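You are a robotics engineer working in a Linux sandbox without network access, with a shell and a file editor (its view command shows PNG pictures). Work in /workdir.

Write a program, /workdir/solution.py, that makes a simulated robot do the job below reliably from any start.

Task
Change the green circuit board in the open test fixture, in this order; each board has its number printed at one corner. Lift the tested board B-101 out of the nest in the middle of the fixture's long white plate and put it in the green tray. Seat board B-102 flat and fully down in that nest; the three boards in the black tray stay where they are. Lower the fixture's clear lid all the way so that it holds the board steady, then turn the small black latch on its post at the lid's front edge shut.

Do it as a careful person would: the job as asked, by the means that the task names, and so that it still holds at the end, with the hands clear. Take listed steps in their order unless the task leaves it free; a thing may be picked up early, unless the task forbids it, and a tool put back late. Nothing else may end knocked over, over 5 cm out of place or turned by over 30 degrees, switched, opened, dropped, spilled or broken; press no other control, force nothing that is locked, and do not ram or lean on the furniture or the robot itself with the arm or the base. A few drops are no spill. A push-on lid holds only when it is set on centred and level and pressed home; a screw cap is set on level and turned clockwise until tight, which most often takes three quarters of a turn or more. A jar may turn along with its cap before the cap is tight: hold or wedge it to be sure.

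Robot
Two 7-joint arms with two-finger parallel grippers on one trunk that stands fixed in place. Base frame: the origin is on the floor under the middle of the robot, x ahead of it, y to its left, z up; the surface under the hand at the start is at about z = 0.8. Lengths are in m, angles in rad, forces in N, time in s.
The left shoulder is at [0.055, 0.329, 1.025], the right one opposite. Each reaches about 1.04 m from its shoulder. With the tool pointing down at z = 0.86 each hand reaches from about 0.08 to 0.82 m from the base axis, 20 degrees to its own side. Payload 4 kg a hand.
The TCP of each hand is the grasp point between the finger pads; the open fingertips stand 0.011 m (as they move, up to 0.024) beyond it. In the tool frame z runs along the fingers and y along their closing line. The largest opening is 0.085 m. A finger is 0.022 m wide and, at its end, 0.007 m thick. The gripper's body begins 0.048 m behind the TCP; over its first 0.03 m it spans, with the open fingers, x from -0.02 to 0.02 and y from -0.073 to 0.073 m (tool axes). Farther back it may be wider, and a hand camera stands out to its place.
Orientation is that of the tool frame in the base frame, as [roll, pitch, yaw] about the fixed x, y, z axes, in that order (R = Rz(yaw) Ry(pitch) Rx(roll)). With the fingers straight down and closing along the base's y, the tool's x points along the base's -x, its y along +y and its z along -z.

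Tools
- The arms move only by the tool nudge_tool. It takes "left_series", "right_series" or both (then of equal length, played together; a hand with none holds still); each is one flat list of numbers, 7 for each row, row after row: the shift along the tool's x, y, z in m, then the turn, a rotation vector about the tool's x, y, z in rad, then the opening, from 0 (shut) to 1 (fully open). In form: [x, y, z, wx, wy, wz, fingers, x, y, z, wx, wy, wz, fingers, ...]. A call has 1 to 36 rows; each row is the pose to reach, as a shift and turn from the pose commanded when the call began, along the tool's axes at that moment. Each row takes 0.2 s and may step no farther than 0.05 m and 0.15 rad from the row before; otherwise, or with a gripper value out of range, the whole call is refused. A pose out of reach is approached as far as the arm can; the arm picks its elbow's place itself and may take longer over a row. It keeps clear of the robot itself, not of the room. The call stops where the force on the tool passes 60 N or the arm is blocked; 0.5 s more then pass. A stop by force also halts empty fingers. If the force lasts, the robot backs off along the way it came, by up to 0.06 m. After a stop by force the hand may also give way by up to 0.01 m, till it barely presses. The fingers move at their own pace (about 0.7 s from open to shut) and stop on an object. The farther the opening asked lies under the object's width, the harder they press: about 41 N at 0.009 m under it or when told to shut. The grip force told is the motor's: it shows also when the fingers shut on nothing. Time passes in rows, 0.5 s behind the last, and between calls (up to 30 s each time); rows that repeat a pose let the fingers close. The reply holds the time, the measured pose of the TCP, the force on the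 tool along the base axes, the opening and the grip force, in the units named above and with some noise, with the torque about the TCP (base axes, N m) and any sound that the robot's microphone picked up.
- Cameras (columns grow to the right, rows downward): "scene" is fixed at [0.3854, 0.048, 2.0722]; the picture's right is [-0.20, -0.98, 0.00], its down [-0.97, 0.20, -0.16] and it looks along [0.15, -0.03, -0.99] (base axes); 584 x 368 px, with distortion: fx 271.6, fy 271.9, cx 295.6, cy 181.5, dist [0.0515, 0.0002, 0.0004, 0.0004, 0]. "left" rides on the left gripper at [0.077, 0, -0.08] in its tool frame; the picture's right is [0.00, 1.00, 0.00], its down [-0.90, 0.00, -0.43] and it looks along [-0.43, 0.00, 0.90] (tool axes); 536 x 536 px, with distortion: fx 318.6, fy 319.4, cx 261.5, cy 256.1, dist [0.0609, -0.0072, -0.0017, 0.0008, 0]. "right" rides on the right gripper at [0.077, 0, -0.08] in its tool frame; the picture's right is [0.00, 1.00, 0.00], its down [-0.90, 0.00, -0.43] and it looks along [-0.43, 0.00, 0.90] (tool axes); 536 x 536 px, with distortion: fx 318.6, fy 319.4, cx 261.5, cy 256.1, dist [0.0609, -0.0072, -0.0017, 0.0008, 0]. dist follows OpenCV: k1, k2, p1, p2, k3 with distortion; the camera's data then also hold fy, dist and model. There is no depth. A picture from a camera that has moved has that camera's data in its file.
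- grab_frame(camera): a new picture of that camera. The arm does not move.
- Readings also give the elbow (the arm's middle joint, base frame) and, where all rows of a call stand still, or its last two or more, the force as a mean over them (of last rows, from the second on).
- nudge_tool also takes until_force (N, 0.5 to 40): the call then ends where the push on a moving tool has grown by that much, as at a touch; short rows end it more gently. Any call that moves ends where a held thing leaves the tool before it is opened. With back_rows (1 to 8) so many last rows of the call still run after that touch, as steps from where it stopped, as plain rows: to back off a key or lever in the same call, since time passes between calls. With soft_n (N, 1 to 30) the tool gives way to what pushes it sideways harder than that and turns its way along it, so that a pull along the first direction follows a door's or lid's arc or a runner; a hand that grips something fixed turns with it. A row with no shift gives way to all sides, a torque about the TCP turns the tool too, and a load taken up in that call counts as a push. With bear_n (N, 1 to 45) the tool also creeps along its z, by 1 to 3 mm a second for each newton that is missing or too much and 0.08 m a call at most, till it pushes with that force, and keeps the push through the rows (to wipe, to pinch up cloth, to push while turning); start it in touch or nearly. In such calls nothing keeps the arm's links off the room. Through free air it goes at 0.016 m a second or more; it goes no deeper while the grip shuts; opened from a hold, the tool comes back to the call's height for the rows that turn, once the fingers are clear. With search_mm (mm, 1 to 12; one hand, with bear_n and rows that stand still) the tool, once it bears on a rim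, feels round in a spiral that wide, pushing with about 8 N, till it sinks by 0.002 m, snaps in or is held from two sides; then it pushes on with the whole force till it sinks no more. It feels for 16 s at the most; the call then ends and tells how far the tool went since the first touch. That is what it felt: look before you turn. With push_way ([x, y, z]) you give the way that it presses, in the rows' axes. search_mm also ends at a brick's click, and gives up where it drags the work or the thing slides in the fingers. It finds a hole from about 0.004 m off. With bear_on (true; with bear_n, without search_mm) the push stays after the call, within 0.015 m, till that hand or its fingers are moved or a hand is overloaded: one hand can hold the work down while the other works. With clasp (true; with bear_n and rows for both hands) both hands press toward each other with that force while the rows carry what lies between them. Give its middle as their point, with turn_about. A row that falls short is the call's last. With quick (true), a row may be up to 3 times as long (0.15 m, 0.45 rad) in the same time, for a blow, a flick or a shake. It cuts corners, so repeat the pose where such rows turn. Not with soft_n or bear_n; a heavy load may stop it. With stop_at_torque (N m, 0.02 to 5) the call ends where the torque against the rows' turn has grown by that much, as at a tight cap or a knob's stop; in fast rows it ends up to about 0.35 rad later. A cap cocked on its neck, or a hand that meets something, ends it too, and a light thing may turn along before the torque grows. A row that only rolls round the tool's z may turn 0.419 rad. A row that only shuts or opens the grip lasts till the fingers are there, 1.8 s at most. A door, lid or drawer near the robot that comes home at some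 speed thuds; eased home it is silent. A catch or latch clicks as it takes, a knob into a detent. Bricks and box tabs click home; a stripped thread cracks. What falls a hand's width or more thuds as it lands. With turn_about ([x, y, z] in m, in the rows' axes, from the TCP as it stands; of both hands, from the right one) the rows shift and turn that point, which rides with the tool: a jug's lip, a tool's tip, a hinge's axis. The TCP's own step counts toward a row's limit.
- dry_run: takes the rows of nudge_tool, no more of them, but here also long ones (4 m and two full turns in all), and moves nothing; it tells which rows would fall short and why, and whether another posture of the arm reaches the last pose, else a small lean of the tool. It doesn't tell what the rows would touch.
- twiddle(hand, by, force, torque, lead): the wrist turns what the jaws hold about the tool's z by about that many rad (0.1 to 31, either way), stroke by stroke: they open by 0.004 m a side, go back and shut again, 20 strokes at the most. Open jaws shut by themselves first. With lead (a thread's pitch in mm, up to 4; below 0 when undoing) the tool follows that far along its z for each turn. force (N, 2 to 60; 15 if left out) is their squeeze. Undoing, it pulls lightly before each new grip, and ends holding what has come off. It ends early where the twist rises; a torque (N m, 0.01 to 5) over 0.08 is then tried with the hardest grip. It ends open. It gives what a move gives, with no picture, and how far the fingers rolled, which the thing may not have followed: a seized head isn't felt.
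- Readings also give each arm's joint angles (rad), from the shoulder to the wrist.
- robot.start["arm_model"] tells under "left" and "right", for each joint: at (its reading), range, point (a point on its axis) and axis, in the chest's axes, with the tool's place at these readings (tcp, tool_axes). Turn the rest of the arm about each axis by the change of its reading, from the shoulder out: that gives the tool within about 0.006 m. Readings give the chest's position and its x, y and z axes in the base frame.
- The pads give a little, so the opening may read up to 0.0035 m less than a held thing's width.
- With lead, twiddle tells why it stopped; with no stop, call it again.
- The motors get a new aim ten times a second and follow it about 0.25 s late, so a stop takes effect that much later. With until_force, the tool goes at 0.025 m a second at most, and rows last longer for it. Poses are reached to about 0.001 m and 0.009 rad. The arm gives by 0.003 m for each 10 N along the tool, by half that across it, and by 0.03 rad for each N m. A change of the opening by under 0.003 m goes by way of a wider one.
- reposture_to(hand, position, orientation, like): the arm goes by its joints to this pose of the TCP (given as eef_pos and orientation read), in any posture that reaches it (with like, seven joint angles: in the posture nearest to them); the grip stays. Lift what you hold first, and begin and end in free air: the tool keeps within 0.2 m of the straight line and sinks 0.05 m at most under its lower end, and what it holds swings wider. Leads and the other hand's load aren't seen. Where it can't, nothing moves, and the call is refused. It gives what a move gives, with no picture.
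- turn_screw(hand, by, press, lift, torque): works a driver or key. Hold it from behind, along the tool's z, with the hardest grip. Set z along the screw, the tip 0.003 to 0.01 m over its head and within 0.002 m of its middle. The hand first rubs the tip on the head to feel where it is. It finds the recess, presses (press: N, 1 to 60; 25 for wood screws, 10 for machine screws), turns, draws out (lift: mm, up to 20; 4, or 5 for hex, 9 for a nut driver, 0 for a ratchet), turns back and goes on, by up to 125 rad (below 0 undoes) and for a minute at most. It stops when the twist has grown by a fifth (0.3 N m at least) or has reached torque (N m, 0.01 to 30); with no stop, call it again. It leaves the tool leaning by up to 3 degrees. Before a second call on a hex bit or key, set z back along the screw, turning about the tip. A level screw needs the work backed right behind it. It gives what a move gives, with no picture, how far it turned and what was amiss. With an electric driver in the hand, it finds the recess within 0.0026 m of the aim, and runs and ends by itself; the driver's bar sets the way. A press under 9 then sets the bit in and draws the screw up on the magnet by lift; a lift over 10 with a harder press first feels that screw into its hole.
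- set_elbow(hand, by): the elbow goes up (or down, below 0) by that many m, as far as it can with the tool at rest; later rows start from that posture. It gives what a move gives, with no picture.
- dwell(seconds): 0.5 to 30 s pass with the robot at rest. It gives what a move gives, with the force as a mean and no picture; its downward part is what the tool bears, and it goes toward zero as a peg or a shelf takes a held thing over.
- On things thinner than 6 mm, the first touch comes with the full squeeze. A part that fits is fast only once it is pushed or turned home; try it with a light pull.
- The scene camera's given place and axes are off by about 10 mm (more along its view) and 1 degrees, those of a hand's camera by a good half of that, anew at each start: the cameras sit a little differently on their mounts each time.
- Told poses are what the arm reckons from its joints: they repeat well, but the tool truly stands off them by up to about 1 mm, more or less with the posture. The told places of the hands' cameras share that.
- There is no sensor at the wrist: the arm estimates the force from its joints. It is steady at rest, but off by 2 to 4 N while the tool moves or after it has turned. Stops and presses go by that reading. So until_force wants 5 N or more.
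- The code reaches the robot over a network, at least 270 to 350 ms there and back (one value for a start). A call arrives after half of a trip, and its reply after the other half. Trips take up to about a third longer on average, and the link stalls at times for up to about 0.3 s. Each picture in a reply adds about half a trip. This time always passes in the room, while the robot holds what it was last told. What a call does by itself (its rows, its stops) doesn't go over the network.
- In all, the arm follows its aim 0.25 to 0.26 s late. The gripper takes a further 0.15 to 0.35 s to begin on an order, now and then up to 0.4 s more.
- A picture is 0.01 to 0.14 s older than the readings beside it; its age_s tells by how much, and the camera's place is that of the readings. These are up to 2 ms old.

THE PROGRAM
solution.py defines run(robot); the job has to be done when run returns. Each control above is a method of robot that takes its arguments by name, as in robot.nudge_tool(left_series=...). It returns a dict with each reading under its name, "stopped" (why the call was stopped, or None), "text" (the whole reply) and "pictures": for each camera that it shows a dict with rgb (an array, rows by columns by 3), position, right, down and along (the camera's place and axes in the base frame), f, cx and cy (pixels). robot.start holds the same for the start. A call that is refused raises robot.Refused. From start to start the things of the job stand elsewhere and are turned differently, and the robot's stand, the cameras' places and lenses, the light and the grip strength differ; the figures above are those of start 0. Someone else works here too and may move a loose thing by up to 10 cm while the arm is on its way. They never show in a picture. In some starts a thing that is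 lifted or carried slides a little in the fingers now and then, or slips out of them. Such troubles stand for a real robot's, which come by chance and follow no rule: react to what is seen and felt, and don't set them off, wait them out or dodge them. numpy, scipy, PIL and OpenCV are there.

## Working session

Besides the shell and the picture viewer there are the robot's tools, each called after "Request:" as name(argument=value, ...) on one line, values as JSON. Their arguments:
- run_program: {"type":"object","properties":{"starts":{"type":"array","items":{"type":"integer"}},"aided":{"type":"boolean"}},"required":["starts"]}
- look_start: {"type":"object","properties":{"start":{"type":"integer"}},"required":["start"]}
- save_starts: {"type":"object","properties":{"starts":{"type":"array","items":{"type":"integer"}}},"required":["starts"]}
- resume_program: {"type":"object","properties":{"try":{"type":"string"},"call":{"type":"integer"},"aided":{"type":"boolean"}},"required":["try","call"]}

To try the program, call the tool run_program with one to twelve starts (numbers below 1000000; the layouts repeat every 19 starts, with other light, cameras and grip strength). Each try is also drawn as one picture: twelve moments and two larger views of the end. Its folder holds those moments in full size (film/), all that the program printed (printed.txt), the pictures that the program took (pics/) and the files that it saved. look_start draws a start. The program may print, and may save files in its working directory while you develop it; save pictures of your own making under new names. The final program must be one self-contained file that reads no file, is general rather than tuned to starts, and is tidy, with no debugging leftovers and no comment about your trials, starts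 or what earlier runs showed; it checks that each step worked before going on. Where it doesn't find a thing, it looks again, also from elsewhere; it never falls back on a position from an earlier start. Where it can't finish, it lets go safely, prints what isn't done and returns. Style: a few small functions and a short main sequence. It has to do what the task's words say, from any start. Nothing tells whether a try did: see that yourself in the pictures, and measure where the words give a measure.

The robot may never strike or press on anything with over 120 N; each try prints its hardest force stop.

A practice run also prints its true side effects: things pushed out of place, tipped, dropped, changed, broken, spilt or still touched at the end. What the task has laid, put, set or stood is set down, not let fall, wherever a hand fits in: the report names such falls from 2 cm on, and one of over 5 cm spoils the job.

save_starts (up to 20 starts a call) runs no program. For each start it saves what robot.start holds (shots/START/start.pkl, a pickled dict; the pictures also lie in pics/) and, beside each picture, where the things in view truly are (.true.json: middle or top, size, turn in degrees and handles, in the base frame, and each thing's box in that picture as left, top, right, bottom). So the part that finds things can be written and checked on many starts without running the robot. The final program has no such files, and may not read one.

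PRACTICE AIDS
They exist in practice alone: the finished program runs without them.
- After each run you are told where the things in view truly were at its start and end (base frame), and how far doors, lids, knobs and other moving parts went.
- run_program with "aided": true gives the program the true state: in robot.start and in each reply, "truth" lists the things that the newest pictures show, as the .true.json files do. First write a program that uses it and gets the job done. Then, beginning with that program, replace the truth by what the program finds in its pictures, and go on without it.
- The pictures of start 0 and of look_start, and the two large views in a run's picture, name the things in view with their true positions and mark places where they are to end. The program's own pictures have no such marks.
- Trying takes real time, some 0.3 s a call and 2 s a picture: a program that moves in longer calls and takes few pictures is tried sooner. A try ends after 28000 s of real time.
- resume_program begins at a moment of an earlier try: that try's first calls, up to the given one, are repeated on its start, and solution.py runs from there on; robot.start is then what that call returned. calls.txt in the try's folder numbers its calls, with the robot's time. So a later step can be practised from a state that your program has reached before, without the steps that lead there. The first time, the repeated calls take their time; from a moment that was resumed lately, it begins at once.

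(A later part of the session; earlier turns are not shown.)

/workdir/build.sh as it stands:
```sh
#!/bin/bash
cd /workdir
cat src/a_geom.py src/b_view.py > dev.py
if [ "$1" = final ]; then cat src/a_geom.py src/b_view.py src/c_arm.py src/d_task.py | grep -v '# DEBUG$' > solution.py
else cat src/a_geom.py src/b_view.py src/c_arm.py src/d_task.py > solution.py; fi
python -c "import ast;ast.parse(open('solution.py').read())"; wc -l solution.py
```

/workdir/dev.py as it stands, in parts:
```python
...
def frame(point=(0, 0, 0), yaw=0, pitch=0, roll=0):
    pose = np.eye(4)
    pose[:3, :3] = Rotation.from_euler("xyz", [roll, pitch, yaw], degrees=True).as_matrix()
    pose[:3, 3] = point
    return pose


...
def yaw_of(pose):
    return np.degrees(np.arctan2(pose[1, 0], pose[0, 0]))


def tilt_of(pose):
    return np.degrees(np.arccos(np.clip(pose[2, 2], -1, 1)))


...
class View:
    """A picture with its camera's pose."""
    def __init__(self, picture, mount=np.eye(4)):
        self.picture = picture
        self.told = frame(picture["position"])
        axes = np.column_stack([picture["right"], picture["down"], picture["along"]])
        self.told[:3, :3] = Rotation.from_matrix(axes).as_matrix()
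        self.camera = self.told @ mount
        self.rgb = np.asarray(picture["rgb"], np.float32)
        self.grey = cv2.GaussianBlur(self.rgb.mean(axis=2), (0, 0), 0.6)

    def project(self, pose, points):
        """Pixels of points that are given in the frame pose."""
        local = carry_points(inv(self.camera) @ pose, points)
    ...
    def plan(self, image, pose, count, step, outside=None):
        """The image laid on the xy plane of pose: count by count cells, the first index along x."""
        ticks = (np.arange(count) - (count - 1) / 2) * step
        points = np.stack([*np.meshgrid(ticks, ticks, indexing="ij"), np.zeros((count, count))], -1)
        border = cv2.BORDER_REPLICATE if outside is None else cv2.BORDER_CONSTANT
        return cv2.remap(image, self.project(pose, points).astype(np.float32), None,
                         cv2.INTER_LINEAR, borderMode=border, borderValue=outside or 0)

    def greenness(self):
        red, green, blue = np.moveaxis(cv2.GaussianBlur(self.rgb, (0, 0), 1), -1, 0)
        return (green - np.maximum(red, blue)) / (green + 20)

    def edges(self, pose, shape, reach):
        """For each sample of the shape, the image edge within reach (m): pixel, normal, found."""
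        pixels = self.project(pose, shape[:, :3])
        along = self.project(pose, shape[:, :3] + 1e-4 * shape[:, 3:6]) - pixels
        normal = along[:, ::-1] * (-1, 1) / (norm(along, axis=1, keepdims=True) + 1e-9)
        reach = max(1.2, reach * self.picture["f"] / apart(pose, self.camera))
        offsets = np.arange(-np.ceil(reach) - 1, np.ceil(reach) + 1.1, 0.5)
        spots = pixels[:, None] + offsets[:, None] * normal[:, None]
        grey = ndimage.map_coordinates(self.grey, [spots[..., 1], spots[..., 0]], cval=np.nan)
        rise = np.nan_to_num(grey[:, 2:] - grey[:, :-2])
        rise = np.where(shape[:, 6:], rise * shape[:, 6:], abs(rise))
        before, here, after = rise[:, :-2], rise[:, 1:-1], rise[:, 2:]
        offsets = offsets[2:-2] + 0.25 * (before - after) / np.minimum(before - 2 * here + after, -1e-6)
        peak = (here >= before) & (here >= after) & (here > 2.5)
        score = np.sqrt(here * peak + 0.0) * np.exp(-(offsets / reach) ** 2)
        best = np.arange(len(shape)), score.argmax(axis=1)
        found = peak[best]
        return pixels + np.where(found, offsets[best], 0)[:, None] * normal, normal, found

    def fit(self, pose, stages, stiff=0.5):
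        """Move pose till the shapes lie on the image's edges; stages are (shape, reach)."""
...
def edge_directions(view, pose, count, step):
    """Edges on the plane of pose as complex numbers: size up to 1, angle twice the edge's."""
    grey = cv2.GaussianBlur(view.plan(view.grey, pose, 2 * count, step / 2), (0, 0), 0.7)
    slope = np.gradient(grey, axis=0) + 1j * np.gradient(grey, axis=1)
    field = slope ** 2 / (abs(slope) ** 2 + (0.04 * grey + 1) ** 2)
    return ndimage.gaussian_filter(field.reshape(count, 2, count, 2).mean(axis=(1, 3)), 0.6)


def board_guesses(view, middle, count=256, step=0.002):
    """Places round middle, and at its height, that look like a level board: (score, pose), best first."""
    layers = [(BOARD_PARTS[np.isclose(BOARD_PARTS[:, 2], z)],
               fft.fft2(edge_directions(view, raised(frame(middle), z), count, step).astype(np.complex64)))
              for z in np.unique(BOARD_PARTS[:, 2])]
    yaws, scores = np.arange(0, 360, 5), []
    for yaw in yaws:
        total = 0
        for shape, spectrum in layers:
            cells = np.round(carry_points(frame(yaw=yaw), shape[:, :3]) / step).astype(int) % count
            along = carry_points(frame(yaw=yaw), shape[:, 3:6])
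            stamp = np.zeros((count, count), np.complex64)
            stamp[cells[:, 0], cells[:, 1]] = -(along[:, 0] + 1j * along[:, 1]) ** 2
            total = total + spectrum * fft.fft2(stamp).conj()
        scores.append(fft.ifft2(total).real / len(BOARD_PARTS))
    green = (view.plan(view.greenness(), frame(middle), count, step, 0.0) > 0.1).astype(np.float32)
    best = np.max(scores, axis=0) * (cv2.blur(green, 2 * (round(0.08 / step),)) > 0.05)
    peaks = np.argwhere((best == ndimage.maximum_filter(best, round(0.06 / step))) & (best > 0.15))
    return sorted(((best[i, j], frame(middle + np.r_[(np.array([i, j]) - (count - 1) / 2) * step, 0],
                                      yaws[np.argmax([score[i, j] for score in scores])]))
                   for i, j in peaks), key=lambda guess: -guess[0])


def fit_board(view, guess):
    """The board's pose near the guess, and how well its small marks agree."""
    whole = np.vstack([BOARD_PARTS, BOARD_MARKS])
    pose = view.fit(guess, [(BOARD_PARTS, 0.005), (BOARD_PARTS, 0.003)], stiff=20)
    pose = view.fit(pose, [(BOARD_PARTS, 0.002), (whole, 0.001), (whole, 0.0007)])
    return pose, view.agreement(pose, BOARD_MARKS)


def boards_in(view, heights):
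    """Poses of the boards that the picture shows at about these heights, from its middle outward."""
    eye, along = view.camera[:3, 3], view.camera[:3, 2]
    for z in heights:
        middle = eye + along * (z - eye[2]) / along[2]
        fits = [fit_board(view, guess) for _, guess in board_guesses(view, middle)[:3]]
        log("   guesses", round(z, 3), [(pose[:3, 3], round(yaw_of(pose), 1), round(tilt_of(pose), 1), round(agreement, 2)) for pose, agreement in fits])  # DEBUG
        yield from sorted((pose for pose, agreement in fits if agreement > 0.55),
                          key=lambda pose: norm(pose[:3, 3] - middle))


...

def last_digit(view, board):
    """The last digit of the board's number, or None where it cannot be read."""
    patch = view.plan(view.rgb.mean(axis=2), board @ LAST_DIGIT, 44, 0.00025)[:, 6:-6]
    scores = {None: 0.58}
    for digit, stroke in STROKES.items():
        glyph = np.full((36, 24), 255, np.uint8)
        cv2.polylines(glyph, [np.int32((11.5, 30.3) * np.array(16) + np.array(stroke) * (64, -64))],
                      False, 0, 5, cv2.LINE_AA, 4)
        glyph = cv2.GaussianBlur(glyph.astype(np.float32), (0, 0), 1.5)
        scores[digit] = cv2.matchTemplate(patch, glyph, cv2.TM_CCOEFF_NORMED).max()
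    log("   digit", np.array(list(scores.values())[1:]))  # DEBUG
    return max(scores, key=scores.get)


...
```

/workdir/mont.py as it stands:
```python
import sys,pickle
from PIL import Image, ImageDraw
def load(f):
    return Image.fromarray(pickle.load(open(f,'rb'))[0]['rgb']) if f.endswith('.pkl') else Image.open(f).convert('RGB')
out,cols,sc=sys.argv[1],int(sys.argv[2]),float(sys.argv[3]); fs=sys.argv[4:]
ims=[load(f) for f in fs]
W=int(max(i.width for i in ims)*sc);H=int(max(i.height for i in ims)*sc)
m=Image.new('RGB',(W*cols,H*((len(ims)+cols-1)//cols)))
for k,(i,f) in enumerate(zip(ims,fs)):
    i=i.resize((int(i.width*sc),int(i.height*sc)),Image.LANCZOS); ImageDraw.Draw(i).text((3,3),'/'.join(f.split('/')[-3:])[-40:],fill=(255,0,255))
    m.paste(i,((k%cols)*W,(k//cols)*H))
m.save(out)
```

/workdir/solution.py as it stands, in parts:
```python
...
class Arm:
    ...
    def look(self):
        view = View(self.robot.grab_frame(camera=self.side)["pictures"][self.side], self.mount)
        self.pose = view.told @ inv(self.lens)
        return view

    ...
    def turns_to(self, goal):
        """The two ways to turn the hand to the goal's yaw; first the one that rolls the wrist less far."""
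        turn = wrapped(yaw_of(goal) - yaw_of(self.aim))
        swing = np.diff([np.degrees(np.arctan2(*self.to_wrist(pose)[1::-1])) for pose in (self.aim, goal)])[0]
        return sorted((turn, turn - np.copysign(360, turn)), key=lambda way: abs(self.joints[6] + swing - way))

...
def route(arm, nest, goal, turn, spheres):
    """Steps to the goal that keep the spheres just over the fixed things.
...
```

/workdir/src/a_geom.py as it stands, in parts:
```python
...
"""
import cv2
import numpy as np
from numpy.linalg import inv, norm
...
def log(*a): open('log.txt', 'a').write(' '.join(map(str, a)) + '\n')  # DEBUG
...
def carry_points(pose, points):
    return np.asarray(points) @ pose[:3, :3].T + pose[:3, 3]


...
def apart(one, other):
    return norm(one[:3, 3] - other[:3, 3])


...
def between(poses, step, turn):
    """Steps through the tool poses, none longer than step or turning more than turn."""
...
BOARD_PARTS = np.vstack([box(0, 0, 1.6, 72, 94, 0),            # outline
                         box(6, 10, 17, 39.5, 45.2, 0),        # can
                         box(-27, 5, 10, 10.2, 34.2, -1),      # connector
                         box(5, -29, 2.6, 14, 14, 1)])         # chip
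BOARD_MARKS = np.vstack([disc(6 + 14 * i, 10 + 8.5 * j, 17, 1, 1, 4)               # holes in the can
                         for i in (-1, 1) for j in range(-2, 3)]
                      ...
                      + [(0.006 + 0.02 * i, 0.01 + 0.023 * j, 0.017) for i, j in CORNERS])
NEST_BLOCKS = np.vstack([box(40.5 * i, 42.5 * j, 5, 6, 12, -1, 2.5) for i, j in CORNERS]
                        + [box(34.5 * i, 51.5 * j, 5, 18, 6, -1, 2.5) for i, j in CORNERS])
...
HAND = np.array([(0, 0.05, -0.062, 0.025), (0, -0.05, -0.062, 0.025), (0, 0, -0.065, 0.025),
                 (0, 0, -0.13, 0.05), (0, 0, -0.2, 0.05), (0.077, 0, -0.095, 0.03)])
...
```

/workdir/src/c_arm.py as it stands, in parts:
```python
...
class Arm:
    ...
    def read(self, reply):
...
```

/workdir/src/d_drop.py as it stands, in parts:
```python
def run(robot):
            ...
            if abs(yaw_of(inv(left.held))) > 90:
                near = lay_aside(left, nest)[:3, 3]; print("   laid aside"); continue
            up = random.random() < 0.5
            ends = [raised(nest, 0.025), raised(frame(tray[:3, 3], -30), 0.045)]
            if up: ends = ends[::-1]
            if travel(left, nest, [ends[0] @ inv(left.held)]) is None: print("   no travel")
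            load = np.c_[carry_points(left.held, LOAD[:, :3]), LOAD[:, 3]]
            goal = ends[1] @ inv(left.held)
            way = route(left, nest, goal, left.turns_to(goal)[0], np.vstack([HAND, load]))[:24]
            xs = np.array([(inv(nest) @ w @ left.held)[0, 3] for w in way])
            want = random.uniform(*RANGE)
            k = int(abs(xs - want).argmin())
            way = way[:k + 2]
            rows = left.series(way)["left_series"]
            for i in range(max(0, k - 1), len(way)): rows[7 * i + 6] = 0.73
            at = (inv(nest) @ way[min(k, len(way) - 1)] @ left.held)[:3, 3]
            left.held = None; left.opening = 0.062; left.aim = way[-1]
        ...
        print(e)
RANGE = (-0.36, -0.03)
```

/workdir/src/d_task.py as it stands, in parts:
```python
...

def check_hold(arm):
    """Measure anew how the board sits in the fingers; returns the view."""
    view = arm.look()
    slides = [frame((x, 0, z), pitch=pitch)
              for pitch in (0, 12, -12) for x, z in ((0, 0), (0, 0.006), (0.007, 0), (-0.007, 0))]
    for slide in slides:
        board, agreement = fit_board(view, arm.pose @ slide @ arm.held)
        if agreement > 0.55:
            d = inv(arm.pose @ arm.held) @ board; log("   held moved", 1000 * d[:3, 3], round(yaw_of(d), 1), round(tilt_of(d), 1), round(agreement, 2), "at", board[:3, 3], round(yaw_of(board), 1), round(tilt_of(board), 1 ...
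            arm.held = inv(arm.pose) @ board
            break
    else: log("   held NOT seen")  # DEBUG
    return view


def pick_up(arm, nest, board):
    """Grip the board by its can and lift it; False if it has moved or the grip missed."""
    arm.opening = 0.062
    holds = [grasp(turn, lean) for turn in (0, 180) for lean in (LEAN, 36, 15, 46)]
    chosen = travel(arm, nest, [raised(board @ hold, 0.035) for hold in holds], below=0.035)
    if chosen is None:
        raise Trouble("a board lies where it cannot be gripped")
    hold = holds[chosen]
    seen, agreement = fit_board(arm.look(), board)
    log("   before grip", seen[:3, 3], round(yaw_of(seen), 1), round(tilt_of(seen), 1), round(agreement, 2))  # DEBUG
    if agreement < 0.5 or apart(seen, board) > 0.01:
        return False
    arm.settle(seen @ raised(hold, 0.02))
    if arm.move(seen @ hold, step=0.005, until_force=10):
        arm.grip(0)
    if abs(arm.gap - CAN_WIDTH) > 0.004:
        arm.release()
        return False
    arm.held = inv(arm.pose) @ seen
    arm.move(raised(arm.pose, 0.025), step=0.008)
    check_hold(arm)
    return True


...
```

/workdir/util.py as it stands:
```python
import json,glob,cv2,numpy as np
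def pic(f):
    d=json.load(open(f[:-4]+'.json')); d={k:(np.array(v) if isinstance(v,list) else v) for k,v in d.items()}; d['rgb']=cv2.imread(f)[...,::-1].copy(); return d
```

Request:
run_program(starts=[0,3,8,9], aided=true)

```text
start 0: the program crashed; ended at 95 s after 65 calls; force stops 0; side effects: board is still touched; picture: runs/013_start0/film.png
truly, at the start (base frame, m): circuit board middle [0.742, 0.127, 0.909], turned 90.0 degrees; green tray top [0.256, -0.127, 0.803], turned 76.0 degrees; circuit board middle [0.322, 0.111, 0.809], turned 130.0 degrees; board nest top [0.742, 0.127, 0.9], turned 90.0 degrees; acrylic fixture lid middle [0.889, 0.119, 1.099], turned to 72.0 degrees (shut 0.0, open 72.0); lid latch middle [0.627, -0.016, 0.936], turned to 90.0 degrees (shut 0.0, open 90.0); module cover middle [0.548, 0.299, 0.979], turned 90.0 degrees; electronics module middle [0.54, 0.299, 0.971], turned 90.0 degrees; circuit board middle [0.474, -0.435, 0.813], turned 87.0 degrees; module cover middle [0.52, 0.435, 0.818], turned 93.0 degrees; grey case cover middle [0.5, -0.235, 0.806], turned 94.0 degrees; programming plug middle [0.45, 0.545, 0.847], turned 90.0 degrees; electronics module middle [0.512, 0.435, 0.81], turned 93.0 degrees; circuit board middle [0.567, -0.435, 0.813], turned 93.0 degrees; board tray middle [0.52, -0.495, 0.811], turned 90.0 degrees; programming lead middle [0.572, 0.473, 0.813]
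truly, at the end (base frame, m): circuit board middle [0.249, -0.096, 0.858], turned 60.0 degrees; green tray top [0.256, -0.127, 0.803], turned 76.0 degrees; circuit board middle [0.322, 0.111, 0.809], turned 130.0 degrees; board nest top [0.742, 0.127, 0.9], turned 90.0 degrees; acrylic fixture lid middle [0.889, 0.119, 1.099], turned to 72.0 degrees (shut 0.0, open 72.0); lid latch middle [0.627, -0.016, 0.936], turned to 90.0 degrees (shut 0.0, open 90.0); pass tray middle [0.256, -0.127, 0.811], turned 76.0 degrees; grey module case middle [0.497, -0.12, 0.807], turned 90.0 degrees; grey case cover middle [0.5, -0.235, 0.806], turned 94.0 degrees; electronics module middle [0.497, 0.085, 0.81], turned 86.0 degrees; module cover middle [0.505, 0.085, 0.818], turned 86.0 degrees; tray-side clamp lever middle [0.76, -0.165, 0.955], turned to -0.0 degrees (shut 0.0, open 58.0); circuit board middle [0.567, -0.435, 0.813], turned 93.0 degrees; circuit board middle [0.474, -0.435, 0.813], turned 87.0 degrees; tray-side clamp arm middle [0.76, -0.144, 0.915], turned to 0.0 degrees (shut 0.0, open 90.0); board tray middle [0.52, -0.495, 0.811], turned 90.0 degrees
truly, parts that move: acrylic fixture lid turns from 0 (shut) to 72 (open) degrees: 72 at the start, 72 to 72 on the way, 72 at the end; lid latch turns from 0 (shut) to 90 (open) degrees: 90 at the start, 90 to 90 on the way, 90 at the end; tray-side clamp lever turns from 0 (shut) to 58 (open) degrees: -0 at the start, -0 to -0 on the way, -0 at the end; tray-side clamp arm turns from 0 (shut) to 90 (open) degrees: 0 at the start, 0 to 0 on the way, 0 at the end; sprung pressure fingers slides from 0 (shut) to 3 (open) mm: -0 at the start, -0 to -0 on the way, -0 at the end; console-side clamp lever turns from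 0 (shut) to 58 (open) degrees: -0 at the start, -0 to -0 on the way, -0 at the end; console-side clamp arm turns from 0 (shut) to 90 (open) degrees: 0 at the start, 0 to 0 on the way, 0 at the end; air cylinder barrel turns from 0 (shut) to -40 (open) degrees: -34.5 at the start, -34.5 to -34.5 on the way, -34.5 at the end
   found after 8 s [0.742  0.1278 0.9014] 0 0
drop up [-0.2696 -0.0349 -0.0506] [([0.46, 0.095, 0.833], 90.0, 0), ([0.322, 0.111, 0.809], 130.0, 0)]
   found after 8 s [0.4597 0.0958 0.8251] 0 0
Traceback (most recent call last):
  File "solution.py", line 886, in run
    left.read(robot.nudge_tool(left_series=rows))
              ~~~~~~~~~~~~~~~~^^^^^^^^^^^^^^^^^^
Refused: row 15 steps farther than a row can; nothing moved

start 3: the program ran to its end; ended at 300 s after 143 calls; force stops 0; side effects: none; picture: runs/013_start3/film.png
truly, at the start (base frame, m): circuit board middle [0.742, 0.177, 0.909], turned 90.0 degrees; green tray top [0.309, -0.003, 0.803], turned -55.0 degrees; circuit board middle [0.271, 0.18, 0.809], turned -150.0 degrees; board nest top [0.742, 0.177, 0.9], turned 90.0 degrees; acrylic fixture lid middle [0.889, 0.169, 1.099], turned to 72.0 degrees (shut 0.0, open 72.0); lid latch middle [0.627, 0.034, 0.936], turned to 90.0 degrees (shut 0.0, open 90.0); module cover middle [0.548, 0.349, 0.979], turned 90.0 degrees; electronics module middle [0.54, 0.349, 0.971], turned 90.0 degrees; circuit board middle [0.474, -0.385, 0.813], turned 87.0 degrees; board tray middle [0.52, -0.445, 0.811], turned 90.0 degrees; module cover middle [0.52, 0.485, 0.818], turned 93.0 degrees; circuit board middle [0.567, -0.385, 0.813], turned 93.0 degrees; grey case cover middle [0.5, -0.185, 0.806], turned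 94.0 degrees; electronics module middle [0.512, 0.485, 0.81], turned 93.0 degrees; module cover middle [0.505, 0.135, 0.818], turned 86.0 degrees; programming plug middle [0.45, 0.595, 0.847], turned 90.0 degrees
truly, at the end (base frame, m): circuit board middle [0.424, 0.154, 0.822], turned 86.0 degrees; green tray top [0.309, -0.003, 0.803], turned -55.0 degrees; circuit board middle [0.271, 0.18, 0.809], turned -150.0 degrees; board nest top [0.742, 0.177, 0.9], turned 90.0 degrees; acrylic fixture lid middle [0.889, 0.169, 1.099], turned to 72.0 degrees (shut 0.0, open 72.0); lid latch middle [0.627, 0.034, 0.936], turned to 90.0 degrees (shut 0.0, open 90.0); pass tray middle [0.309, -0.003, 0.811], turned -55.0 degrees; grey module case middle [0.497, -0.07, 0.807], turned 90.0 degrees; circuit board middle [0.567, -0.385, 0.813], turned 93.0 degrees; grey case cover middle [0.5, -0.185, 0.806], turned 94.0 degrees; circuit board middle [0.474, -0.385, 0.813], turned 87.0 degrees; board tray middle [0.52, -0.445, 0.811], turned 90.0 degrees; tray-side clamp lever middle [0.76, -0.115, 0.955], turned to -0.0 degrees (shut 0.0, open 58.0); circuit board middle [0.566, -0.504, 0.813], turned 89.0 degrees; tray-side clamp arm middle [0.76, -0.094, 0.915], turned to 0.0 degrees (shut 0.0, open 90.0); module cover middle [0.505, 0.135, 0.818], turned 86.0 degrees
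truly, parts that move: acrylic fixture lid turns from 0 (shut) to 72 (open) degrees: 72 at the start, 72 to 72 on the way, 72 at the end; lid latch turns from 0 (shut) to 90 (open) degrees: 90 at the start, 90 to 90 on the way, 90 at the end; tray-side clamp lever turns from 0 (shut) to 58 (open) degrees: -0 at the start, -0 to -0 on the way, -0 at the end; sprung pressure fingers slides from 0 (shut) to 3 (open) mm: -0 at the start, -0 to -0 on the way, -0 at the end; tray-side clamp arm turns from 0 (shut) to 90 (open) degrees: 0 at the start, 0 to 0 on the way, 0 at the end; console-side clamp arm turns from 0 (shut) to 90 (open) degrees: 0 at the start, 0 to 0 on the way, 0 at the end; console-side clamp lever turns from 0 (shut) to 58 (open) degrees: -0 at the start, -0 to -0 on the way, -0 at the end
   found after 8 s [0.742  0.1772 0.9003] 0 0
drop up [-0.3675 -0.0808 -0.0503] [([0.382, 0.089, 0.824], 64.0, 15)]
   found after 17 s [0.3934 0.0854 0.8137] -40 14
drop up [-0.2794 -0.0346 -0.0503] [([0.424, 0.154, 0.822], 86.0, 22), ([0.271, 0.18, 0.809], -150.0, 0)]
board B-101 was not found

start 8: the program crashed; ended at 119 s after 84 calls; force stops 0; side effects: board is still touched; picture: runs/013_start8/film.png
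truly, at the start (base frame, m): circuit board middle [0.742, 0.177, 0.909], turned 90.0 degrees; green tray top [0.222, 0.039, 0.803], turned 79.0 degrees; circuit board middle [0.218, 0.201, 0.809], turned -43.0 degrees; board nest top [0.742, 0.177, 0.9], turned 90.0 degrees; acrylic fixture lid middle [0.889, 0.169, 1.099], turned to 72.0 degrees (shut 0.0, open 72.0); lid latch middle [0.627, 0.034, 0.936], turned to 90.0 degrees (shut 0.0, open 90.0); module cover middle [0.548, 0.349, 0.979], turned 90.0 degrees; electronics module middle [0.54, 0.349, 0.971], turned 90.0 degrees; circuit board middle [0.474, -0.385, 0.813], turned 87.0 degrees; board tray middle [0.52, -0.445, 0.811], turned 90.0 degrees; module cover middle [0.52, 0.485, 0.818], turned 93.0 degrees; grey case cover middle [0.5, -0.185, 0.806], turned 94.0 degrees; circuit board middle [0.567, -0.385, 0.813], turned 93.0 degrees; electronics module middle [0.512, 0.485, 0.81], turned 93.0 degrees; module cover middle [0.505, 0.135, 0.818], turned 86.0 degrees; programming plug middle [0.45, 0.595, 0.847], turned 90.0 degrees
truly, at the end (base frame, m): circuit board middle [0.202, 0.029, 0.859], turned 60.0 degrees; circuit board middle [0.218, 0.201, 0.809], turned -43.0 degrees; board nest top [0.742, 0.177, 0.9], turned 90.0 degrees; acrylic fixture lid middle [0.889, 0.169, 1.099], turned to 72.0 degrees (shut 0.0, open 72.0); lid latch middle [0.627, 0.034, 0.936], turned to 90.0 degrees (shut 0.0, open 90.0); pass tray middle [0.222, 0.039, 0.811], turned 79.0 degrees; electronics module middle [0.497, 0.136, 0.81], turned 86.0 degrees; grey module case middle [0.497, -0.07, 0.807], turned 90.0 degrees; module cover middle [0.505, 0.135, 0.818], turned 86.0 degrees; circuit board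 middle [0.567, -0.385, 0.813], turned 93.0 degrees; circuit board middle [0.474, -0.385, 0.813], turned 87.0 degrees; board tray middle [0.52, -0.445, 0.811], turned 90.0 degrees; tray-side clamp lever middle [0.76, -0.115, 0.955], turned to -0.0 degrees (shut 0.0, open 58.0); circuit board middle [0.566, -0.504, 0.813], turned 89.0 degrees; grey case cover middle [0.5, -0.185, 0.806], turned 94.0 degrees; tray-side clamp arm middle [0.76, -0.094, 0.915], turned to 0.0 degrees (shut 0.0, open 90.0)
truly, parts that move: acrylic fixture lid turns from 0 (shut) to 72 (open) degrees: 72 at the start, 72 to 72 on the way, 72 at the end; lid latch turns from 0 (shut) to 90 (open) degrees: 90 at the start, 90 to 90 on the way, 90 at the end; tray-side clamp lever turns from 0 (shut) to 58 (open) degrees: -0 at the start, -0 to -0 on the way, -0 at the end; sprung pressure fingers slides from 0 (shut) to 3 (open) mm: -0 at the start, -0 to -0 on the way, -0 at the end; tray-side clamp arm turns from 0 (shut) to 90 (open) degrees: 0 at the start, 0 to 0 on the way, 0 at the end; console-side clamp arm turns from 0 (shut) to 90 (open) degrees: 0 at the start, 0 to 0 on the way, 0 at the end; console-side clamp lever turns from 0 (shut) to 58 (open) degrees: -0 at the start, -0 to -0 on the way, -0 at the end
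   found after 8 s [0.7415 0.1784 0.9003] 0 0
drop down [-0.0256 -0.005   0.0428] [([0.742, 0.176, 0.909], 89.0, 0), ([0.218, 0.201, 0.809], -43.0, 0)]
   found after 8 s [0.7415 0.1776 0.9003] -1 0
drop up [-0.2391 -0.035  -0.0504] [([0.482, 0.14, 0.833], 91.0, 0), ([0.218, 0.201, 0.809], -43.0, 0)]
   found after 8 s [0.4821 0.1406 0.8248] 1 0
Traceback (most recent call last):
  File "solution.py", line 886, in run
    left.read(robot.nudge_tool(left_series=rows))
              ~~~~~~~~~~~~~~~~^^^^^^^^^^^^^^^^^^
Refused: row 14 steps farther than a row can; nothing moved

start 9: the program crashed; ended at 278 s after 173 calls; force stops 0; side effects: board is still touched; picture: runs/013_start9/film.png
truly, at the start (base frame, m): circuit board middle [0.742, 0.177, 0.909], turned 90.0 degrees; green tray top [0.29, -0.318, 0.803], turned -118.0 degrees; circuit board middle [0.26, 0.152, 0.809], turned -138.0 degrees; board nest top [0.742, 0.177, 0.9], turned 90.0 degrees; acrylic fixture lid middle [0.889, 0.169, 1.099], turned to 72.0 degrees (shut 0.0, open 72.0); lid latch middle [0.627, 0.034, 0.936], turned to 90.0 degrees (shut 0.0, open 90.0); module cover middle [0.548, 0.349, 0.979], turned 90.0 degrees; electronics module middle [0.54, 0.349, 0.971], turned 90.0 degrees; pass tray middle [0.29, -0.318, 0.811], turned -118.0 degrees; circuit board middle [0.474, -0.385, 0.813], turned 87.0 degrees; board tray middle [0.52, -0.445, 0.811], turned 90.0 degrees; module cover middle [0.52, 0.485, 0.818], turned 93.0 degrees; circuit board middle [0.567, -0.385, 0.813], turned 93.0 degrees; grey case cover middle [0.5, -0.185, 0.806], turned 94.0 degrees; electronics module middle [0.512, 0.485, 0.81], turned 93.0 degrees; module cover middle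 [0.505, 0.135, 0.818], turned 86.0 degrees
truly, at the end (base frame, m): circuit board middle [0.32, -0.31, 0.853], turned 60.0 degrees; circuit board middle [0.26, 0.152, 0.809], turned -139.0 degrees; board nest top [0.742, 0.177, 0.9], turned 90.0 degrees; acrylic fixture lid middle [0.889, 0.169, 1.099], turned to 72.0 degrees (shut 0.0, open 72.0); lid latch middle [0.627, 0.034, 0.936], turned to 90.0 degrees (shut 0.0, open 90.0); pass tray middle [0.29, -0.318, 0.811], turned -118.0 degrees; circuit board middle [0.474, -0.385, 0.813], turned 87.0 degrees; grey case cover middle [0.5, -0.185, 0.806], turned 94.0 degrees; board tray middle [0.52, -0.445, 0.811], turned 90.0 degrees; circuit board middle [0.567, -0.385, 0.813], turned 93.0 degrees; grey module case middle [0.497, -0.07, 0.807], turned 90.0 degrees; circuit board middle [0.566, -0.504, 0.813], turned 89.0 degrees; tray-side clamp lever middle [0.76, -0.115, 0.955], turned to -0.0 degrees (shut 0.0, open 58.0); tray-side clamp arm middle [0.76, -0.094, 0.915], turned to 0.0 degrees (shut 0.0, open 90.0); reject tray middle [0.735, -0.53, 0.811], turned 90.0 degrees
truly, parts that move: acrylic fixture lid turns from 0 (shut) to 72 (open) degrees: 72 at the start, 72 to 72 on the way, 72 at the end; lid latch turns from 0 (shut) to 90 (open) degrees: 90 at the start, 90 to 90 on the way, 90 at the end; tray-side clamp lever turns from 0 (shut) to 58 (open) degrees: -0 at the start, -0 to -0 on the way, -0 at the end; sprung pressure fingers slides from 0 (shut) to 3 (open) mm: -0 at the start, -0 to -0 on the way, -0 at the end; tray-side clamp arm turns from 0 (shut) to 90 (open) degrees: 0 at the start, 0 to 0 on the way, 0 at the end; console-side clamp arm turns from 0 (shut) to 90 (open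) degrees: 0 at the start, 0 to 0 on the way, 0 at the end; console-side clamp lever turns from 0 (shut) to 58 (open) degrees: -0 at the start, -0 to -0 on the way, -0 at the end
   found after 8 s [0.7425 0.1767 0.9016] 0 0
drop up [-0.2699 -0.035  -0.0518] [([0.365, -0.077, 0.809], 76.0, 0), ([0.26, 0.152, 0.809], -138.0, 0)]
   found after 9 s [ 0.3651 -0.077   0.8015] -14 0
   missed
   found after 8 s [ 0.3862 -0.0096  0.8018] -14 0
drop up [-0.3349 -0.0635 -0.0518] [([0.4, 0.103, 0.816], 89.0, 12), ([0.26, 0.152, 0.809], -138.0, 0)]
   found after 9 s [0.4022 0.1025 0.8084] 0 11
drop down [-0.1024 -0.02    0.0321] [([0.666, 0.167, 0.91], 87.0, 11), ([0.26, 0.152, 0.809], -138.0, 0)]
   found after 8 s [0.668  0.166  0.9033] -2 10
   slipped
   found after 22 s [0.3637 0.168  0.8034] 74 3
Traceback (most recent call last):
  File "solution.py", line 886, in run
    left.read(robot.nudge_tool(left_series=rows))
              ~~~~~~~~~~~~~~~~^^^^^^^^^^^^^^^^^^
Refused: row 22 steps farther than a row can; nothing moved
```

```bash
cd /workdir && ls runs/013_start3/pics/*left.png | xargs -n1 basename | tr '\n' ' '; grep -n -A12 "DROP 1" runs/013_start3/log.txt | cut -c1-250; grep scene runs/013_start3/calls.txt; ls runs/013_start3/pics/*scene.png
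```

```text
000_left.png 001_left.png 010_left.png 012_left.png 015_left.png 017_left.png 020_left.png 022_left.png 024_left.png 025_left.png 031_left.png 035_left.png 040_left.png 047_left.png 060_left.png 064_left.png 068_left.png 076_left.png 086_left.png 091_left.png 096_left.png 101_left.png 106_left.png 111_left.png 116_left.png 120_left.png 125_left.png 130_left.png 133_left.png 136_left.png 141_left.png 146_left.png 151_left.png 155_left.png 159_left.png 164_left.png 168_left.png 172_left.png 57:DROP 1
58-l 113.5 5 [0.5055 0.1527 1.0182] miss [ 0.7 -0.2  0.2] yaw 0 F [-0.8, 0.0, 0.8] 0.0851 [ 0.6  0.3  0.3  1.6 -0.   1.1 -0.4]
59-   guesses 0.825 [(array([0.2911, 0.177 , 0.8185]), 118.8, 1.7, 0.35), (array([0.4213, 0.1537, 0.8146]), 0.2, 1.7, 0.15), (array([0.3048, 0.1273, 0.8175]), -58.2, 3.6, 0.34)]
60-   guesses 0.803 [(array([0.273 , 0.1799, 0.8021]), 119.9, 0.2, 0.88), (array([0.4251, 0.1537, 0.8149]), -1.3, 7.0, 0.3), (array([0.3071, 0.047 , 0.8073]), -55.7, 1.4, 0.09)]
61-l 120.6 24 [ 0.44   -0.02    0.8873] miss [ 0.9  0.6 -0.2] yaw 86 F [-1.6, 0.5, 1.2] 0.0851 [ 1.2  0.9  0.7  1.2 -0.2  1.5 -2.1]
62-l 124.6 16 [0.2859 0.1876 0.8873] miss [-0.3 -0.9  0.6] yaw 120 F [-2.5, 0.4, 1.6] 0.0851 [ 1.4  0.6  0.9  2.  -0.2  1.2 -2.4]
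63-   near [0.2711 0.18   0.8005] 119.6 0.1 0.97
64-   digit [0.4331 0.7856 0.6052]
65-   guesses 0.88 [(array([0.3373, 0.1894, 0.8799]), -151.7, 2.5, 0.12), (array([0.3559, 0.1532, 0.8773]), 29.0, 2.3, 0.15), (array([0.3971, 0.0623, 0.8869]), -145.5, 2.8, 0.16)]
66-   guesses 0.9 [(array([0.3651, 0.1504, 0.89  ]), 30.5, 2.0, 0.08), (array([0.4027, 0.0702, 0.9107]), -58.0, 4.7, 0.12), (array([0.3285, 0.0747, 0.9033]), -0.9, 2.1, 0.09)]
67-l 131.8 24 [ 0.44   -0.02    0.8873] miss [ 0.7 -0.2 -0.1] yaw 40 F [-1.1, 0.6, 1.2] 0.0851 [ 1.3  0.7  0.6  1.5  0.1  1.  -1.6]
68-l 135.8 16 [0.5101 0.1277 1.0474] miss [0.6 0.  0.7] yaw 0 F [-0.6, 0.4, 0.2] 0.0851 [ 0.7  0.3  0.3  1.5 -0.   1.2 -0.4]
69-   guesses 0.825 [(array([0.2733, 0.1797, 0.8023]), 119.7, 0.2, 0.9), (array([0.4234, 0.1537, 0.814 ]), -2.1, 12.3, 0.42), (array([0.4819, 0.1425, 0.8172]), -3.7, 4.3, 0.08)]
runs/013_start3/pics/000_scene.png
runs/013_start3/pics/027_scene.png
runs/013_start3/pics/053_scene.png
runs/013_start3/pics/082_scene.png
```

```bash
cd /workdir && cat > t9.py <<'E'
import sys,glob,time
from dev import *
import dev; dev.log=lambda *a:None
from util import pic
np.set_printoptions(precision=4,suppress=True,linewidth=200,legacy="1.25")
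run='runs/013_start3'; mount=np.load(run+'/cal.npz')['mount']; true=np.array([0.424,0.154,0.814])
for f in sorted(glob.glob(run+'/pics/*left.png')):
    if int(f.split('/')[-1][:3])<86: continue
    v=View(pic(f),mount); px=v.project(frame(true),(0,0,0))
    if not (60<px[0]<476 and 60<px[1]<400): continue
    eye, along = v.camera[:3, 3], v.camera[:3, 2]
    for z in (0.803,0.825):
        middle = eye + along * (z - eye[2]) / along[2]
        gs=board_guesses(v,middle)
        hit=[(i,round(s,2),g) for i,(s,g) in enumerate(gs) if norm(g[:2,3]-true[:2])<0.04]
        if not hit: print(f[-12:],z,'no guess');continue
        i,s,g=hit[0]; t=time.time()
        res=[fit_board(v,g@frame(pitch=p,roll=r)) for p,r in ((0,0),(20,0),(-20,0),(0,20),(0,-20))]
        b=max(res,key=lambda r:r[1])
        print(f[-12:],px.round(),z,i,s,g[:3,3],round(yaw_of(g)),[round(a,2) for _,a in res],b[0][:3,3],round(tilt_of(b[0])),round(time.time()-t,2))
E
python t9.py
```

```text
086_left.png [253. 311.] 0.803 1 0.32 [0.4166 0.1546 0.803 ] 0 [0.3, 0.22, 0.29, 0.26, 0.24] [0.4251 0.1537 0.8149] 7 0.41
086_left.png [253. 311.] 0.825 1 0.29 [0.4248 0.1526 0.825 ] 0 [0.15, 0.15, 0.19, 0.09, 0.11] [0.4199 0.1538 0.8092] 20 0.38
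096_left.png [230. 302.] 0.803 1 0.35 [0.4154 0.1541 0.803 ] 0 [0.43, 0.18, 0.25, 0.22, 0.2] [0.4238 0.1536 0.8143] 13 0.39
096_left.png [230. 302.] 0.825 1 0.3 [0.4257 0.1522 0.825 ] 0 [0.42, 0.14, 0.23, 0.2, 0.15] [0.4234 0.1537 0.814 ] 12 0.38
106_left.png [281.  81.] 0.803 1 0.49 [0.425  0.1537 0.803 ] -5 [0.45, 0.42, 0.98, 0.27, 0.46] [0.427  0.1538 0.8136] 22 0.4
106_left.png [281.  81.] 0.825 1 0.44 [0.4257 0.1538 0.825 ] -5 [0.21, 0.31, 0.98, 0.21, 0.44] [0.427  0.1538 0.8136] 22 0.39
120_left.png [464. 120.] 0.803 1 0.33 [0.4164 0.151  0.803 ] -15 [0.16, 0.19, 0.11, 0.22, 0.13] [0.4152 0.1458 0.7958] 19 0.36
120_left.png [464. 120.] 0.825 1 0.3 [0.4291 0.1632 0.825 ] 170 [0.21, 0.21, 0.17, 0.13, 0.16] [0.4288 0.1577 0.815 ] 3 0.36
136_left.png [230. 302.] 0.803 1 0.35 [0.4157 0.1545 0.803 ] 0 [0.41, 0.2, 0.3, 0.19, 0.1] [0.4236 0.1538 0.8144] 13 0.35
136_left.png [230. 302.] 0.825 1 0.3 [0.424  0.1526 0.825 ] 0 [0.42, 0.21, 0.21, 0.18, 0.15] [0.4236 0.1538 0.8145] 13 0.37
146_left.png [280.  81.] 0.803 1 0.49 [0.425  0.1529 0.803 ] -5 [0.44, 0.38, 0.97, 0.31, 0.4] [0.4271 0.1538 0.8134] 22 0.38
146_left.png [280.  81.] 0.825 1 0.44 [0.4257 0.1552 0.825 ] -5 [0.14, 0.3, 0.97, 0.21, 0.41] [0.4271 0.1538 0.8134] 22 0.38
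159_left.png [464. 120.] 0.803 1 0.34 [0.4166 0.1495 0.803 ] -15 [0.2, 0.18, 0.19, 0.18, 0.12] [0.4174 0.1505 0.8063] 3 0.37
159_left.png [464. 120.] 0.825 1 0.3 [0.4273 0.1616 0.825 ] -15 [0.27, 0.23, 0.35, 0.16, 0.17] [0.4266 0.1569 0.8163] 18 0.4
```

```bash
cd /workdir && python mont.py /tmp/a.png 2 1.2 runs/013_start3/pics/{086,106}_left.png
```

```text
(no output)
```

View /tmp/a.png

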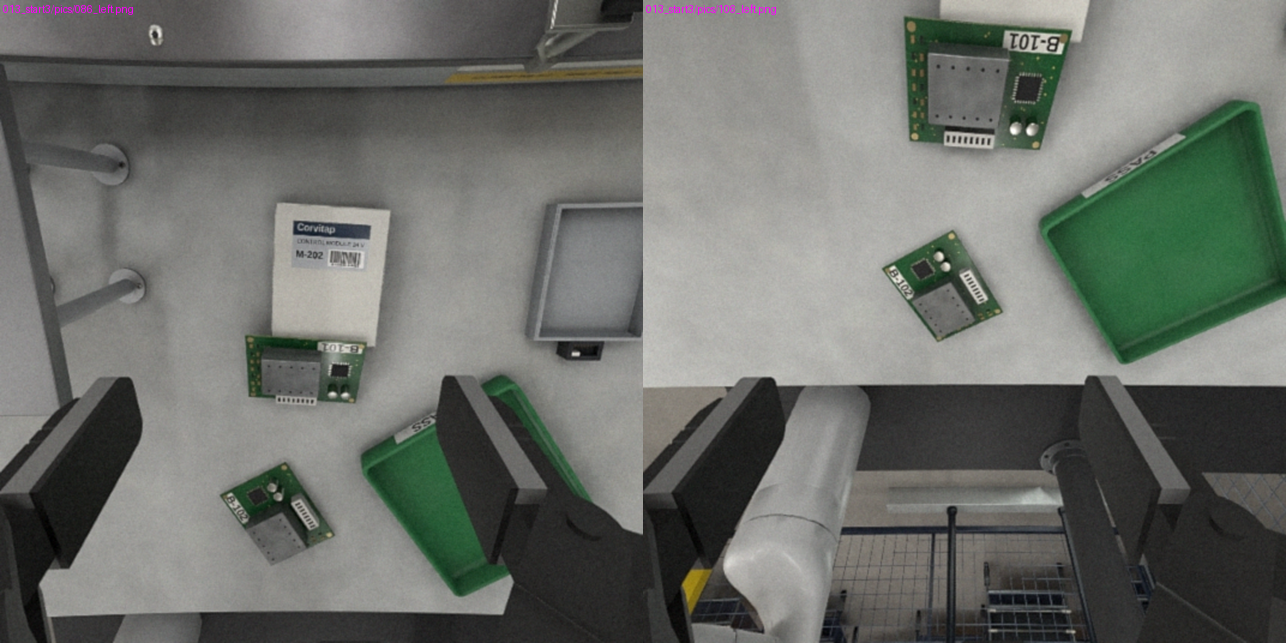

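```bash
cd /workdir && python - <<'E'
p='src/b_view.py'; s=open(p).read()
old=s[s.index("def board_guesses("):s.index("def fit_board(")]
new='''@cache
def board_stamps(count, step):
    """The spectra of a board's edges for each yaw (in steps of 5) and each of its levels."""
    stamps = np.zeros((72, len(LEVELS), count, count), np.complex64)
    for turn, stamp in enumerate(stamps):
        cells = np.round(carry_points(frame(yaw=5 * turn), BOARD_PARTS[:, :3]) / step).astype(int) % count
        along = carry_points(frame(yaw=5 * turn), BOARD_PARTS[:, 3:6])
        stamp[LEVELS.searchsorted(BOARD_PARTS[:, 2]), cells[:, 0], cells[:, 1]] = -(along @ (1, 1j, 0)) ** 2
    return fft.fft2(stamps).conj() / len(BOARD_PARTS)


def board_guesses(view, plane, count=256, step=0.002):
    """Places on the xy plane of that pose that look like a board lying on it: (score, pose), best first."""
    edges = np.complex64([edge_directions(view, plane @ frame((0, 0, z)), count, step) for z in LEVELS])
    scores = fft.ifft2((board_stamps(count, step) * fft.fft2(edges)).sum(axis=1)).real
    green = (view.plan(view.greenness, plane, count, step, 0.0) > 0.1).astype(np.float32)
    best = scores.max(axis=0) * (cv2.blur(green, 2 * (round(0.08 / step),)) > 0.05)
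    peaks = np.argwhere((best == ndimage.maximum_filter(best, round(0.06 / step))) & (best > 0.15))
    return sorted(((best[i, j], plane @ frame(np.r_[(np.array([i, j]) - (count - 1) / 2) * step, 0],
                                              5 * scores[:, i, j].argmax()))
                   for i, j in peaks), key=lambda guess: -guess[0])


'''
s=s.replace(old,new)
old=s[s.index("    def greenness(self):"):s.index("    def edges(self")]
s=s.replace(old,"")
s=s.replace('''        self.grey = cv2.GaussianBlur(self.rgb.mean(axis=2), (0, 0), 0.6)
''','''        self.grey = cv2.GaussianBlur(self.rgb.mean(axis=2), (0, 0), 0.6)
        red, green, blue = np.moveaxis(cv2.GaussianBlur(self.rgb, (0, 0), 1), -1, 0)
        self.greenness = (green - np.maximum(red, blue)) / (green + 20)
''')
s=s.replace("view.greenness()","view.greenness").replace("board_guesses(view, middle)[:3]","board_guesses(view, frame(middle))[:3]")
open(p,'w').write(s)
p='src/a_geom.py'; s=open(p).read()
s=s.replace("import cv2\n","from functools import cache\n\nimport cv2\n")
s=s.replace("BOARD_MARKS =","LEVELS = np.unique(BOARD_PARTS[:, 2])\nBOARD_MARKS =")
open(p,'w').write(s)
E
./build.sh; cat > t9.py <<'E'
import sys,glob,time
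from dev import *
import dev; dev.log=lambda *a:None
from util import pic
np.set_printoptions(precision=4,suppress=True,linewidth=200,legacy="1.25")
run='runs/013_start3'; mount=np.load(run+'/cal.npz')['mount']; true=np.array([0.424,0.154,0.814])
for f in sorted(glob.glob(run+'/pics/*left.png')):
    if int(f.split('/')[-1][:3])<86: continue
    v=View(pic(f),mount); px=v.project(frame(true),(0,0,0))
    if not (60<px[0]<476 and 60<px[1]<400): continue
    eye, along = v.camera[:3, 3], v.camera[:3, 2]
    for z in (0.803,0.825):
        middle = eye + along * (z - eye[2]) / along[2]
        t=time.time(); gs=board_guesses(v,frame(middle)); t1=time.time()-t
        hit=[(i,round(s,2),g) for i,(s,g) in enumerate(gs) if norm(g[:2,3]-true[:2])<0.04]
        if not hit: print(f[-12:],z,'no guess');continue
        i,s,g=hit[0]; t=time.time()
        T=[(0,0)]+[(22*np.cos(a),22*np.sin(a)) for a in np.arange(8)*np.pi/4]
        c=sorted([x for p,r in T for x in board_guesses(v,frame(g[:3,3],0,p,r),96)[:1]],key=lambda x:-x[0]); t2=time.time()-t
        res=[fit_board(v,g) for s,g in c[:3]]
        b=max(res,key=lambda r:r[1])
        print(f[-12:],px.round(),z,i,s,[round(float(s),2) for s,_ in c[:4]],[round(a,2) for _,a in res],b[0][:3,3],round(tilt_of(b[0])),round(t1,2),round(t2,2))
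E
python t9.py
```

```text
844 solution.py
086_left.png [253. 311.] 0.803 1 0.32 [0.48, 0.33, 0.31, 0.3] [0.96, 0.4, 0.17] [0.4269 0.1539 0.8134] 22 0.63 0.2
086_left.png [253. 311.] 0.825 1 0.29 [0.4, 0.29, 0.29, 0.28] [0.96, 0.2, 0.29] [0.4269 0.1539 0.8134] 22 0.13 0.16
096_left.png [230. 302.] 0.803 1 0.35 [0.52, 0.35, 0.35, 0.33] [0.92, 0.43, 0.45] [0.4269 0.1539 0.8127] 21 0.12 0.15
096_left.png [230. 302.] 0.825 1 0.3 [0.43, 0.31, 0.3, 0.3] [0.92, 0.26, 0.92] [0.4269 0.1539 0.8127] 21 0.11 0.13
106_left.png [281.  81.] 0.803 1 0.49 [0.53, 0.52, 0.48, 0.46] [0.98, 0.98, 0.48] [0.427  0.1538 0.8136] 22 0.23 0.13
106_left.png [281.  81.] 0.825 1 0.44 [0.61, 0.46, 0.45, 0.45] [0.98, 0.98, 0.2] [0.427  0.1538 0.8136] 22 0.12 0.13
120_left.png [464. 120.] 0.803 1 0.33 [0.44, 0.42, 0.38, 0.34] [0.92, 0.28, 0.38] [0.4271 0.1539 0.8134] 22 0.11 0.13
120_left.png [464. 120.] 0.825 1 0.3 [0.51, 0.34, 0.33, 0.29] [0.92, 0.25, 0.23] [0.427  0.1539 0.8134] 22 0.12 0.14
136_left.png [230. 302.] 0.803 1 0.35 [0.51, 0.34, 0.33, 0.33] [0.96, 0.41, 0.5] [0.4268 0.1539 0.8131] 21 0.12 0.15
136_left.png [230. 302.] 0.825 1 0.3 [0.43, 0.3, 0.3, 0.3] [0.96, 0.96, 0.2] [0.4268 0.1539 0.8131] 21 0.23 0.14
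146_left.png [280.  81.] 0.803 1 0.49 [0.53, 0.53, 0.48, 0.46] [0.97, 0.97, 0.45] [0.4271 0.1538 0.8134] 22 0.12 0.14
146_left.png [280.  81.] 0.825 1 0.44 [0.6, 0.46, 0.45, 0.44] [0.97, 0.5, 0.29] [0.4271 0.1538 0.8134] 22 0.12 0.13
159_left.png [464. 120.] 0.803 1 0.34 [0.45, 0.41, 0.4, 0.34] [0.91, 0.23, 0.25] [0.4271 0.1535 0.8135] 22 0.12 0.14
159_left.png [464. 120.] 0.825 1 0.3 [0.52, 0.34, 0.32, 0.31] [0.9, 0.19, 0.26] [0.4271 0.1535 0.8136] 22 0.12 0.14
```

```bash
cd /workdir && python - <<'E'
p='src/b_view.py'; s=open(p).read()
old=s[s.index("def boards_in("):s.index("def last_digit(")]
new='''def board_at(view, guess):
    """The pose of a board that lies or leans at about the guess, or None."""
    fits = [fit_board(view, guess)]
    if fits[0][1] < 0.8:
        leaning = [found for tilt in TILTS for found in board_guesses(view, guess @ tilt, 96)[:1]]
        fits += [fit_board(view, pose) for _, pose in sorted(leaning, key=lambda found: -found[0])[:2]]
    pose, agreement = max(fits, key=lambda fit: fit[1])
    log("   at", pose[:3, 3], round(yaw_of(pose), 1), round(tilt_of(pose), 1), [round(fit[1], 2) for fit in fits])  # DEBUG
    return pose if agreement > 0.55 else None


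def boards_in(view, heights):
    """Poses of the boards that the picture shows at about these heights, from its middle outward."""
    eye, along = view.camera[:3, 3], view.camera[:3, 2]
    for z in heights:
        middle = frame(eye + along * (z - eye[2]) / along[2])
        guesses = [guess for _, guess in board_guesses(view, middle)[:3]]
        for guess in sorted(guesses, key=lambda guess: apart(guess, middle)):
            pose = board_at(view, guess)
            if pose is not None:
                yield pose


def board_near(view, guess):
    """The pose of the board at the guess, else of one elsewhere in the picture, else None."""
    pose = board_at(view, guess)
    return next(boards_in(view, guess[2, 3] + np.array([0, 0.012, -0.012])), None) if pose is None else pose


'''
s=s.replace(old,new); open(p,'w').write(s)
p='src/a_geom.py'; s=open(p).read()
s=s.replace("NEST_BLOCKS =",'''TILTS = [frame(pitch=tilt * np.cos(way), roll=tilt * np.sin(way))       # ways in which a board may lean
         for tilt, count in ((0, 1), (16, 8), (32, 12)) for way in np.arange(count) * 2 * np.pi / count]
NEST_BLOCKS =''',1)
open(p,'w').write(s)
p='src/d_task.py'; s=open(p).read()
old=s[s.index("def check_hold("):s.index("def pick_up(")]
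new='''def check_hold(arm):
    """Measure anew how the board sits in the fingers; returns the view."""
    view = arm.look()
    board = board_at(view, arm.pose @ arm.held)
    if board is None: log("   held NOT seen")  # DEBUG
    if board is not None and apart(board, arm.pose @ arm.held) < 0.025:
        d = inv(arm.pose @ arm.held) @ board; log("   held moved", 1000 * d[:3, 3], round(yaw_of(d), 1), round(tilt_of(d), 1))  # DEBUG
        arm.held = inv(arm.pose) @ board
    return view


'''
s=s.replace(old,new); open(p,'w').write(s)
p='src/d_drop.py'; s=open(p).read()
s=s.replace("way = route(left, nest, goal, left.turns_to(goal)[0], np.vstack([HAND, load]))[:24]","way = between([left.aim] + route(left, nest, goal, left.turns_to(goal)[0], np.vstack([HAND, load])), 0.04, 7)[:36]")
s=s.replace("RANGE = (-0.36, -0.03)","RANGE = (-0.22, -0.05)")
open(p,'w').write(s)
E
./build.sh; cat src/d_drop.py >> solution.py; cat > t10.py <<'E'
# slides in the hand
import sys,glob,time
from dev import *
import dev; dev.log=print
from util import pic
np.set_printoptions(precision=4,suppress=True,linewidth=200,legacy="1.25")
run='runs/010_start14'
fs=sorted(glob.glob(run+'/pics/*left.png')); print([f[-12:-9] for f in fs])
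v0=View(pic(fs[13])); b=board_near(v0,frame((0.742,0.127,0.925))); held=inv(v0.told)@b
for f in fs[14:17]:
    v=View(pic(f)); print(f); t=time.time(); p=board_at(v,v.told@held); print(time.time()-t)
E
python t10.py
```

```text
853 solution.py
['000', '001', '010', '012', '015', '017', '020', '022', '024', '025', '029', '033', '036', '045', '051', '054', '055', '059', '063', '070', '073', '077', '080', '088', '091', '100']
   at [0.731  0.1464 0.9276] -89.8 15.2 [0.05, 0.07, 0.09]
   at [0.7419 0.1235 0.9242] 0.7 7.3 [0.08, 0.07, 0.04]
   at [0.7447 0.1226 0.9219] 6.1 15.6 [0.01, 0.02, 0.04]
   at [0.6747 0.1328 0.9223] 178.4 13.7 [0.15, 0.02, 0.08]
   at [0.7419 0.1275 0.9372] 0.2 0.5 [0.89]
runs/010_start14/pics/051_left.png
   at [ 0.2158 -0.2053  0.8693] -38.5 8.8 [0.88]
0.07097530364990234
runs/010_start14/pics/054_left.png
   at [ 0.237  -0.1977  0.8821] -39.8 10.8 [0.39, 0.02, 0.02]
0.6861119270324707
runs/010_start14/pics/055_left.png
   at [ 0.2367 -0.1975  0.8822] -39.8 10.2 [0.4, 0.03, 0.02]
0.587984561920166
```

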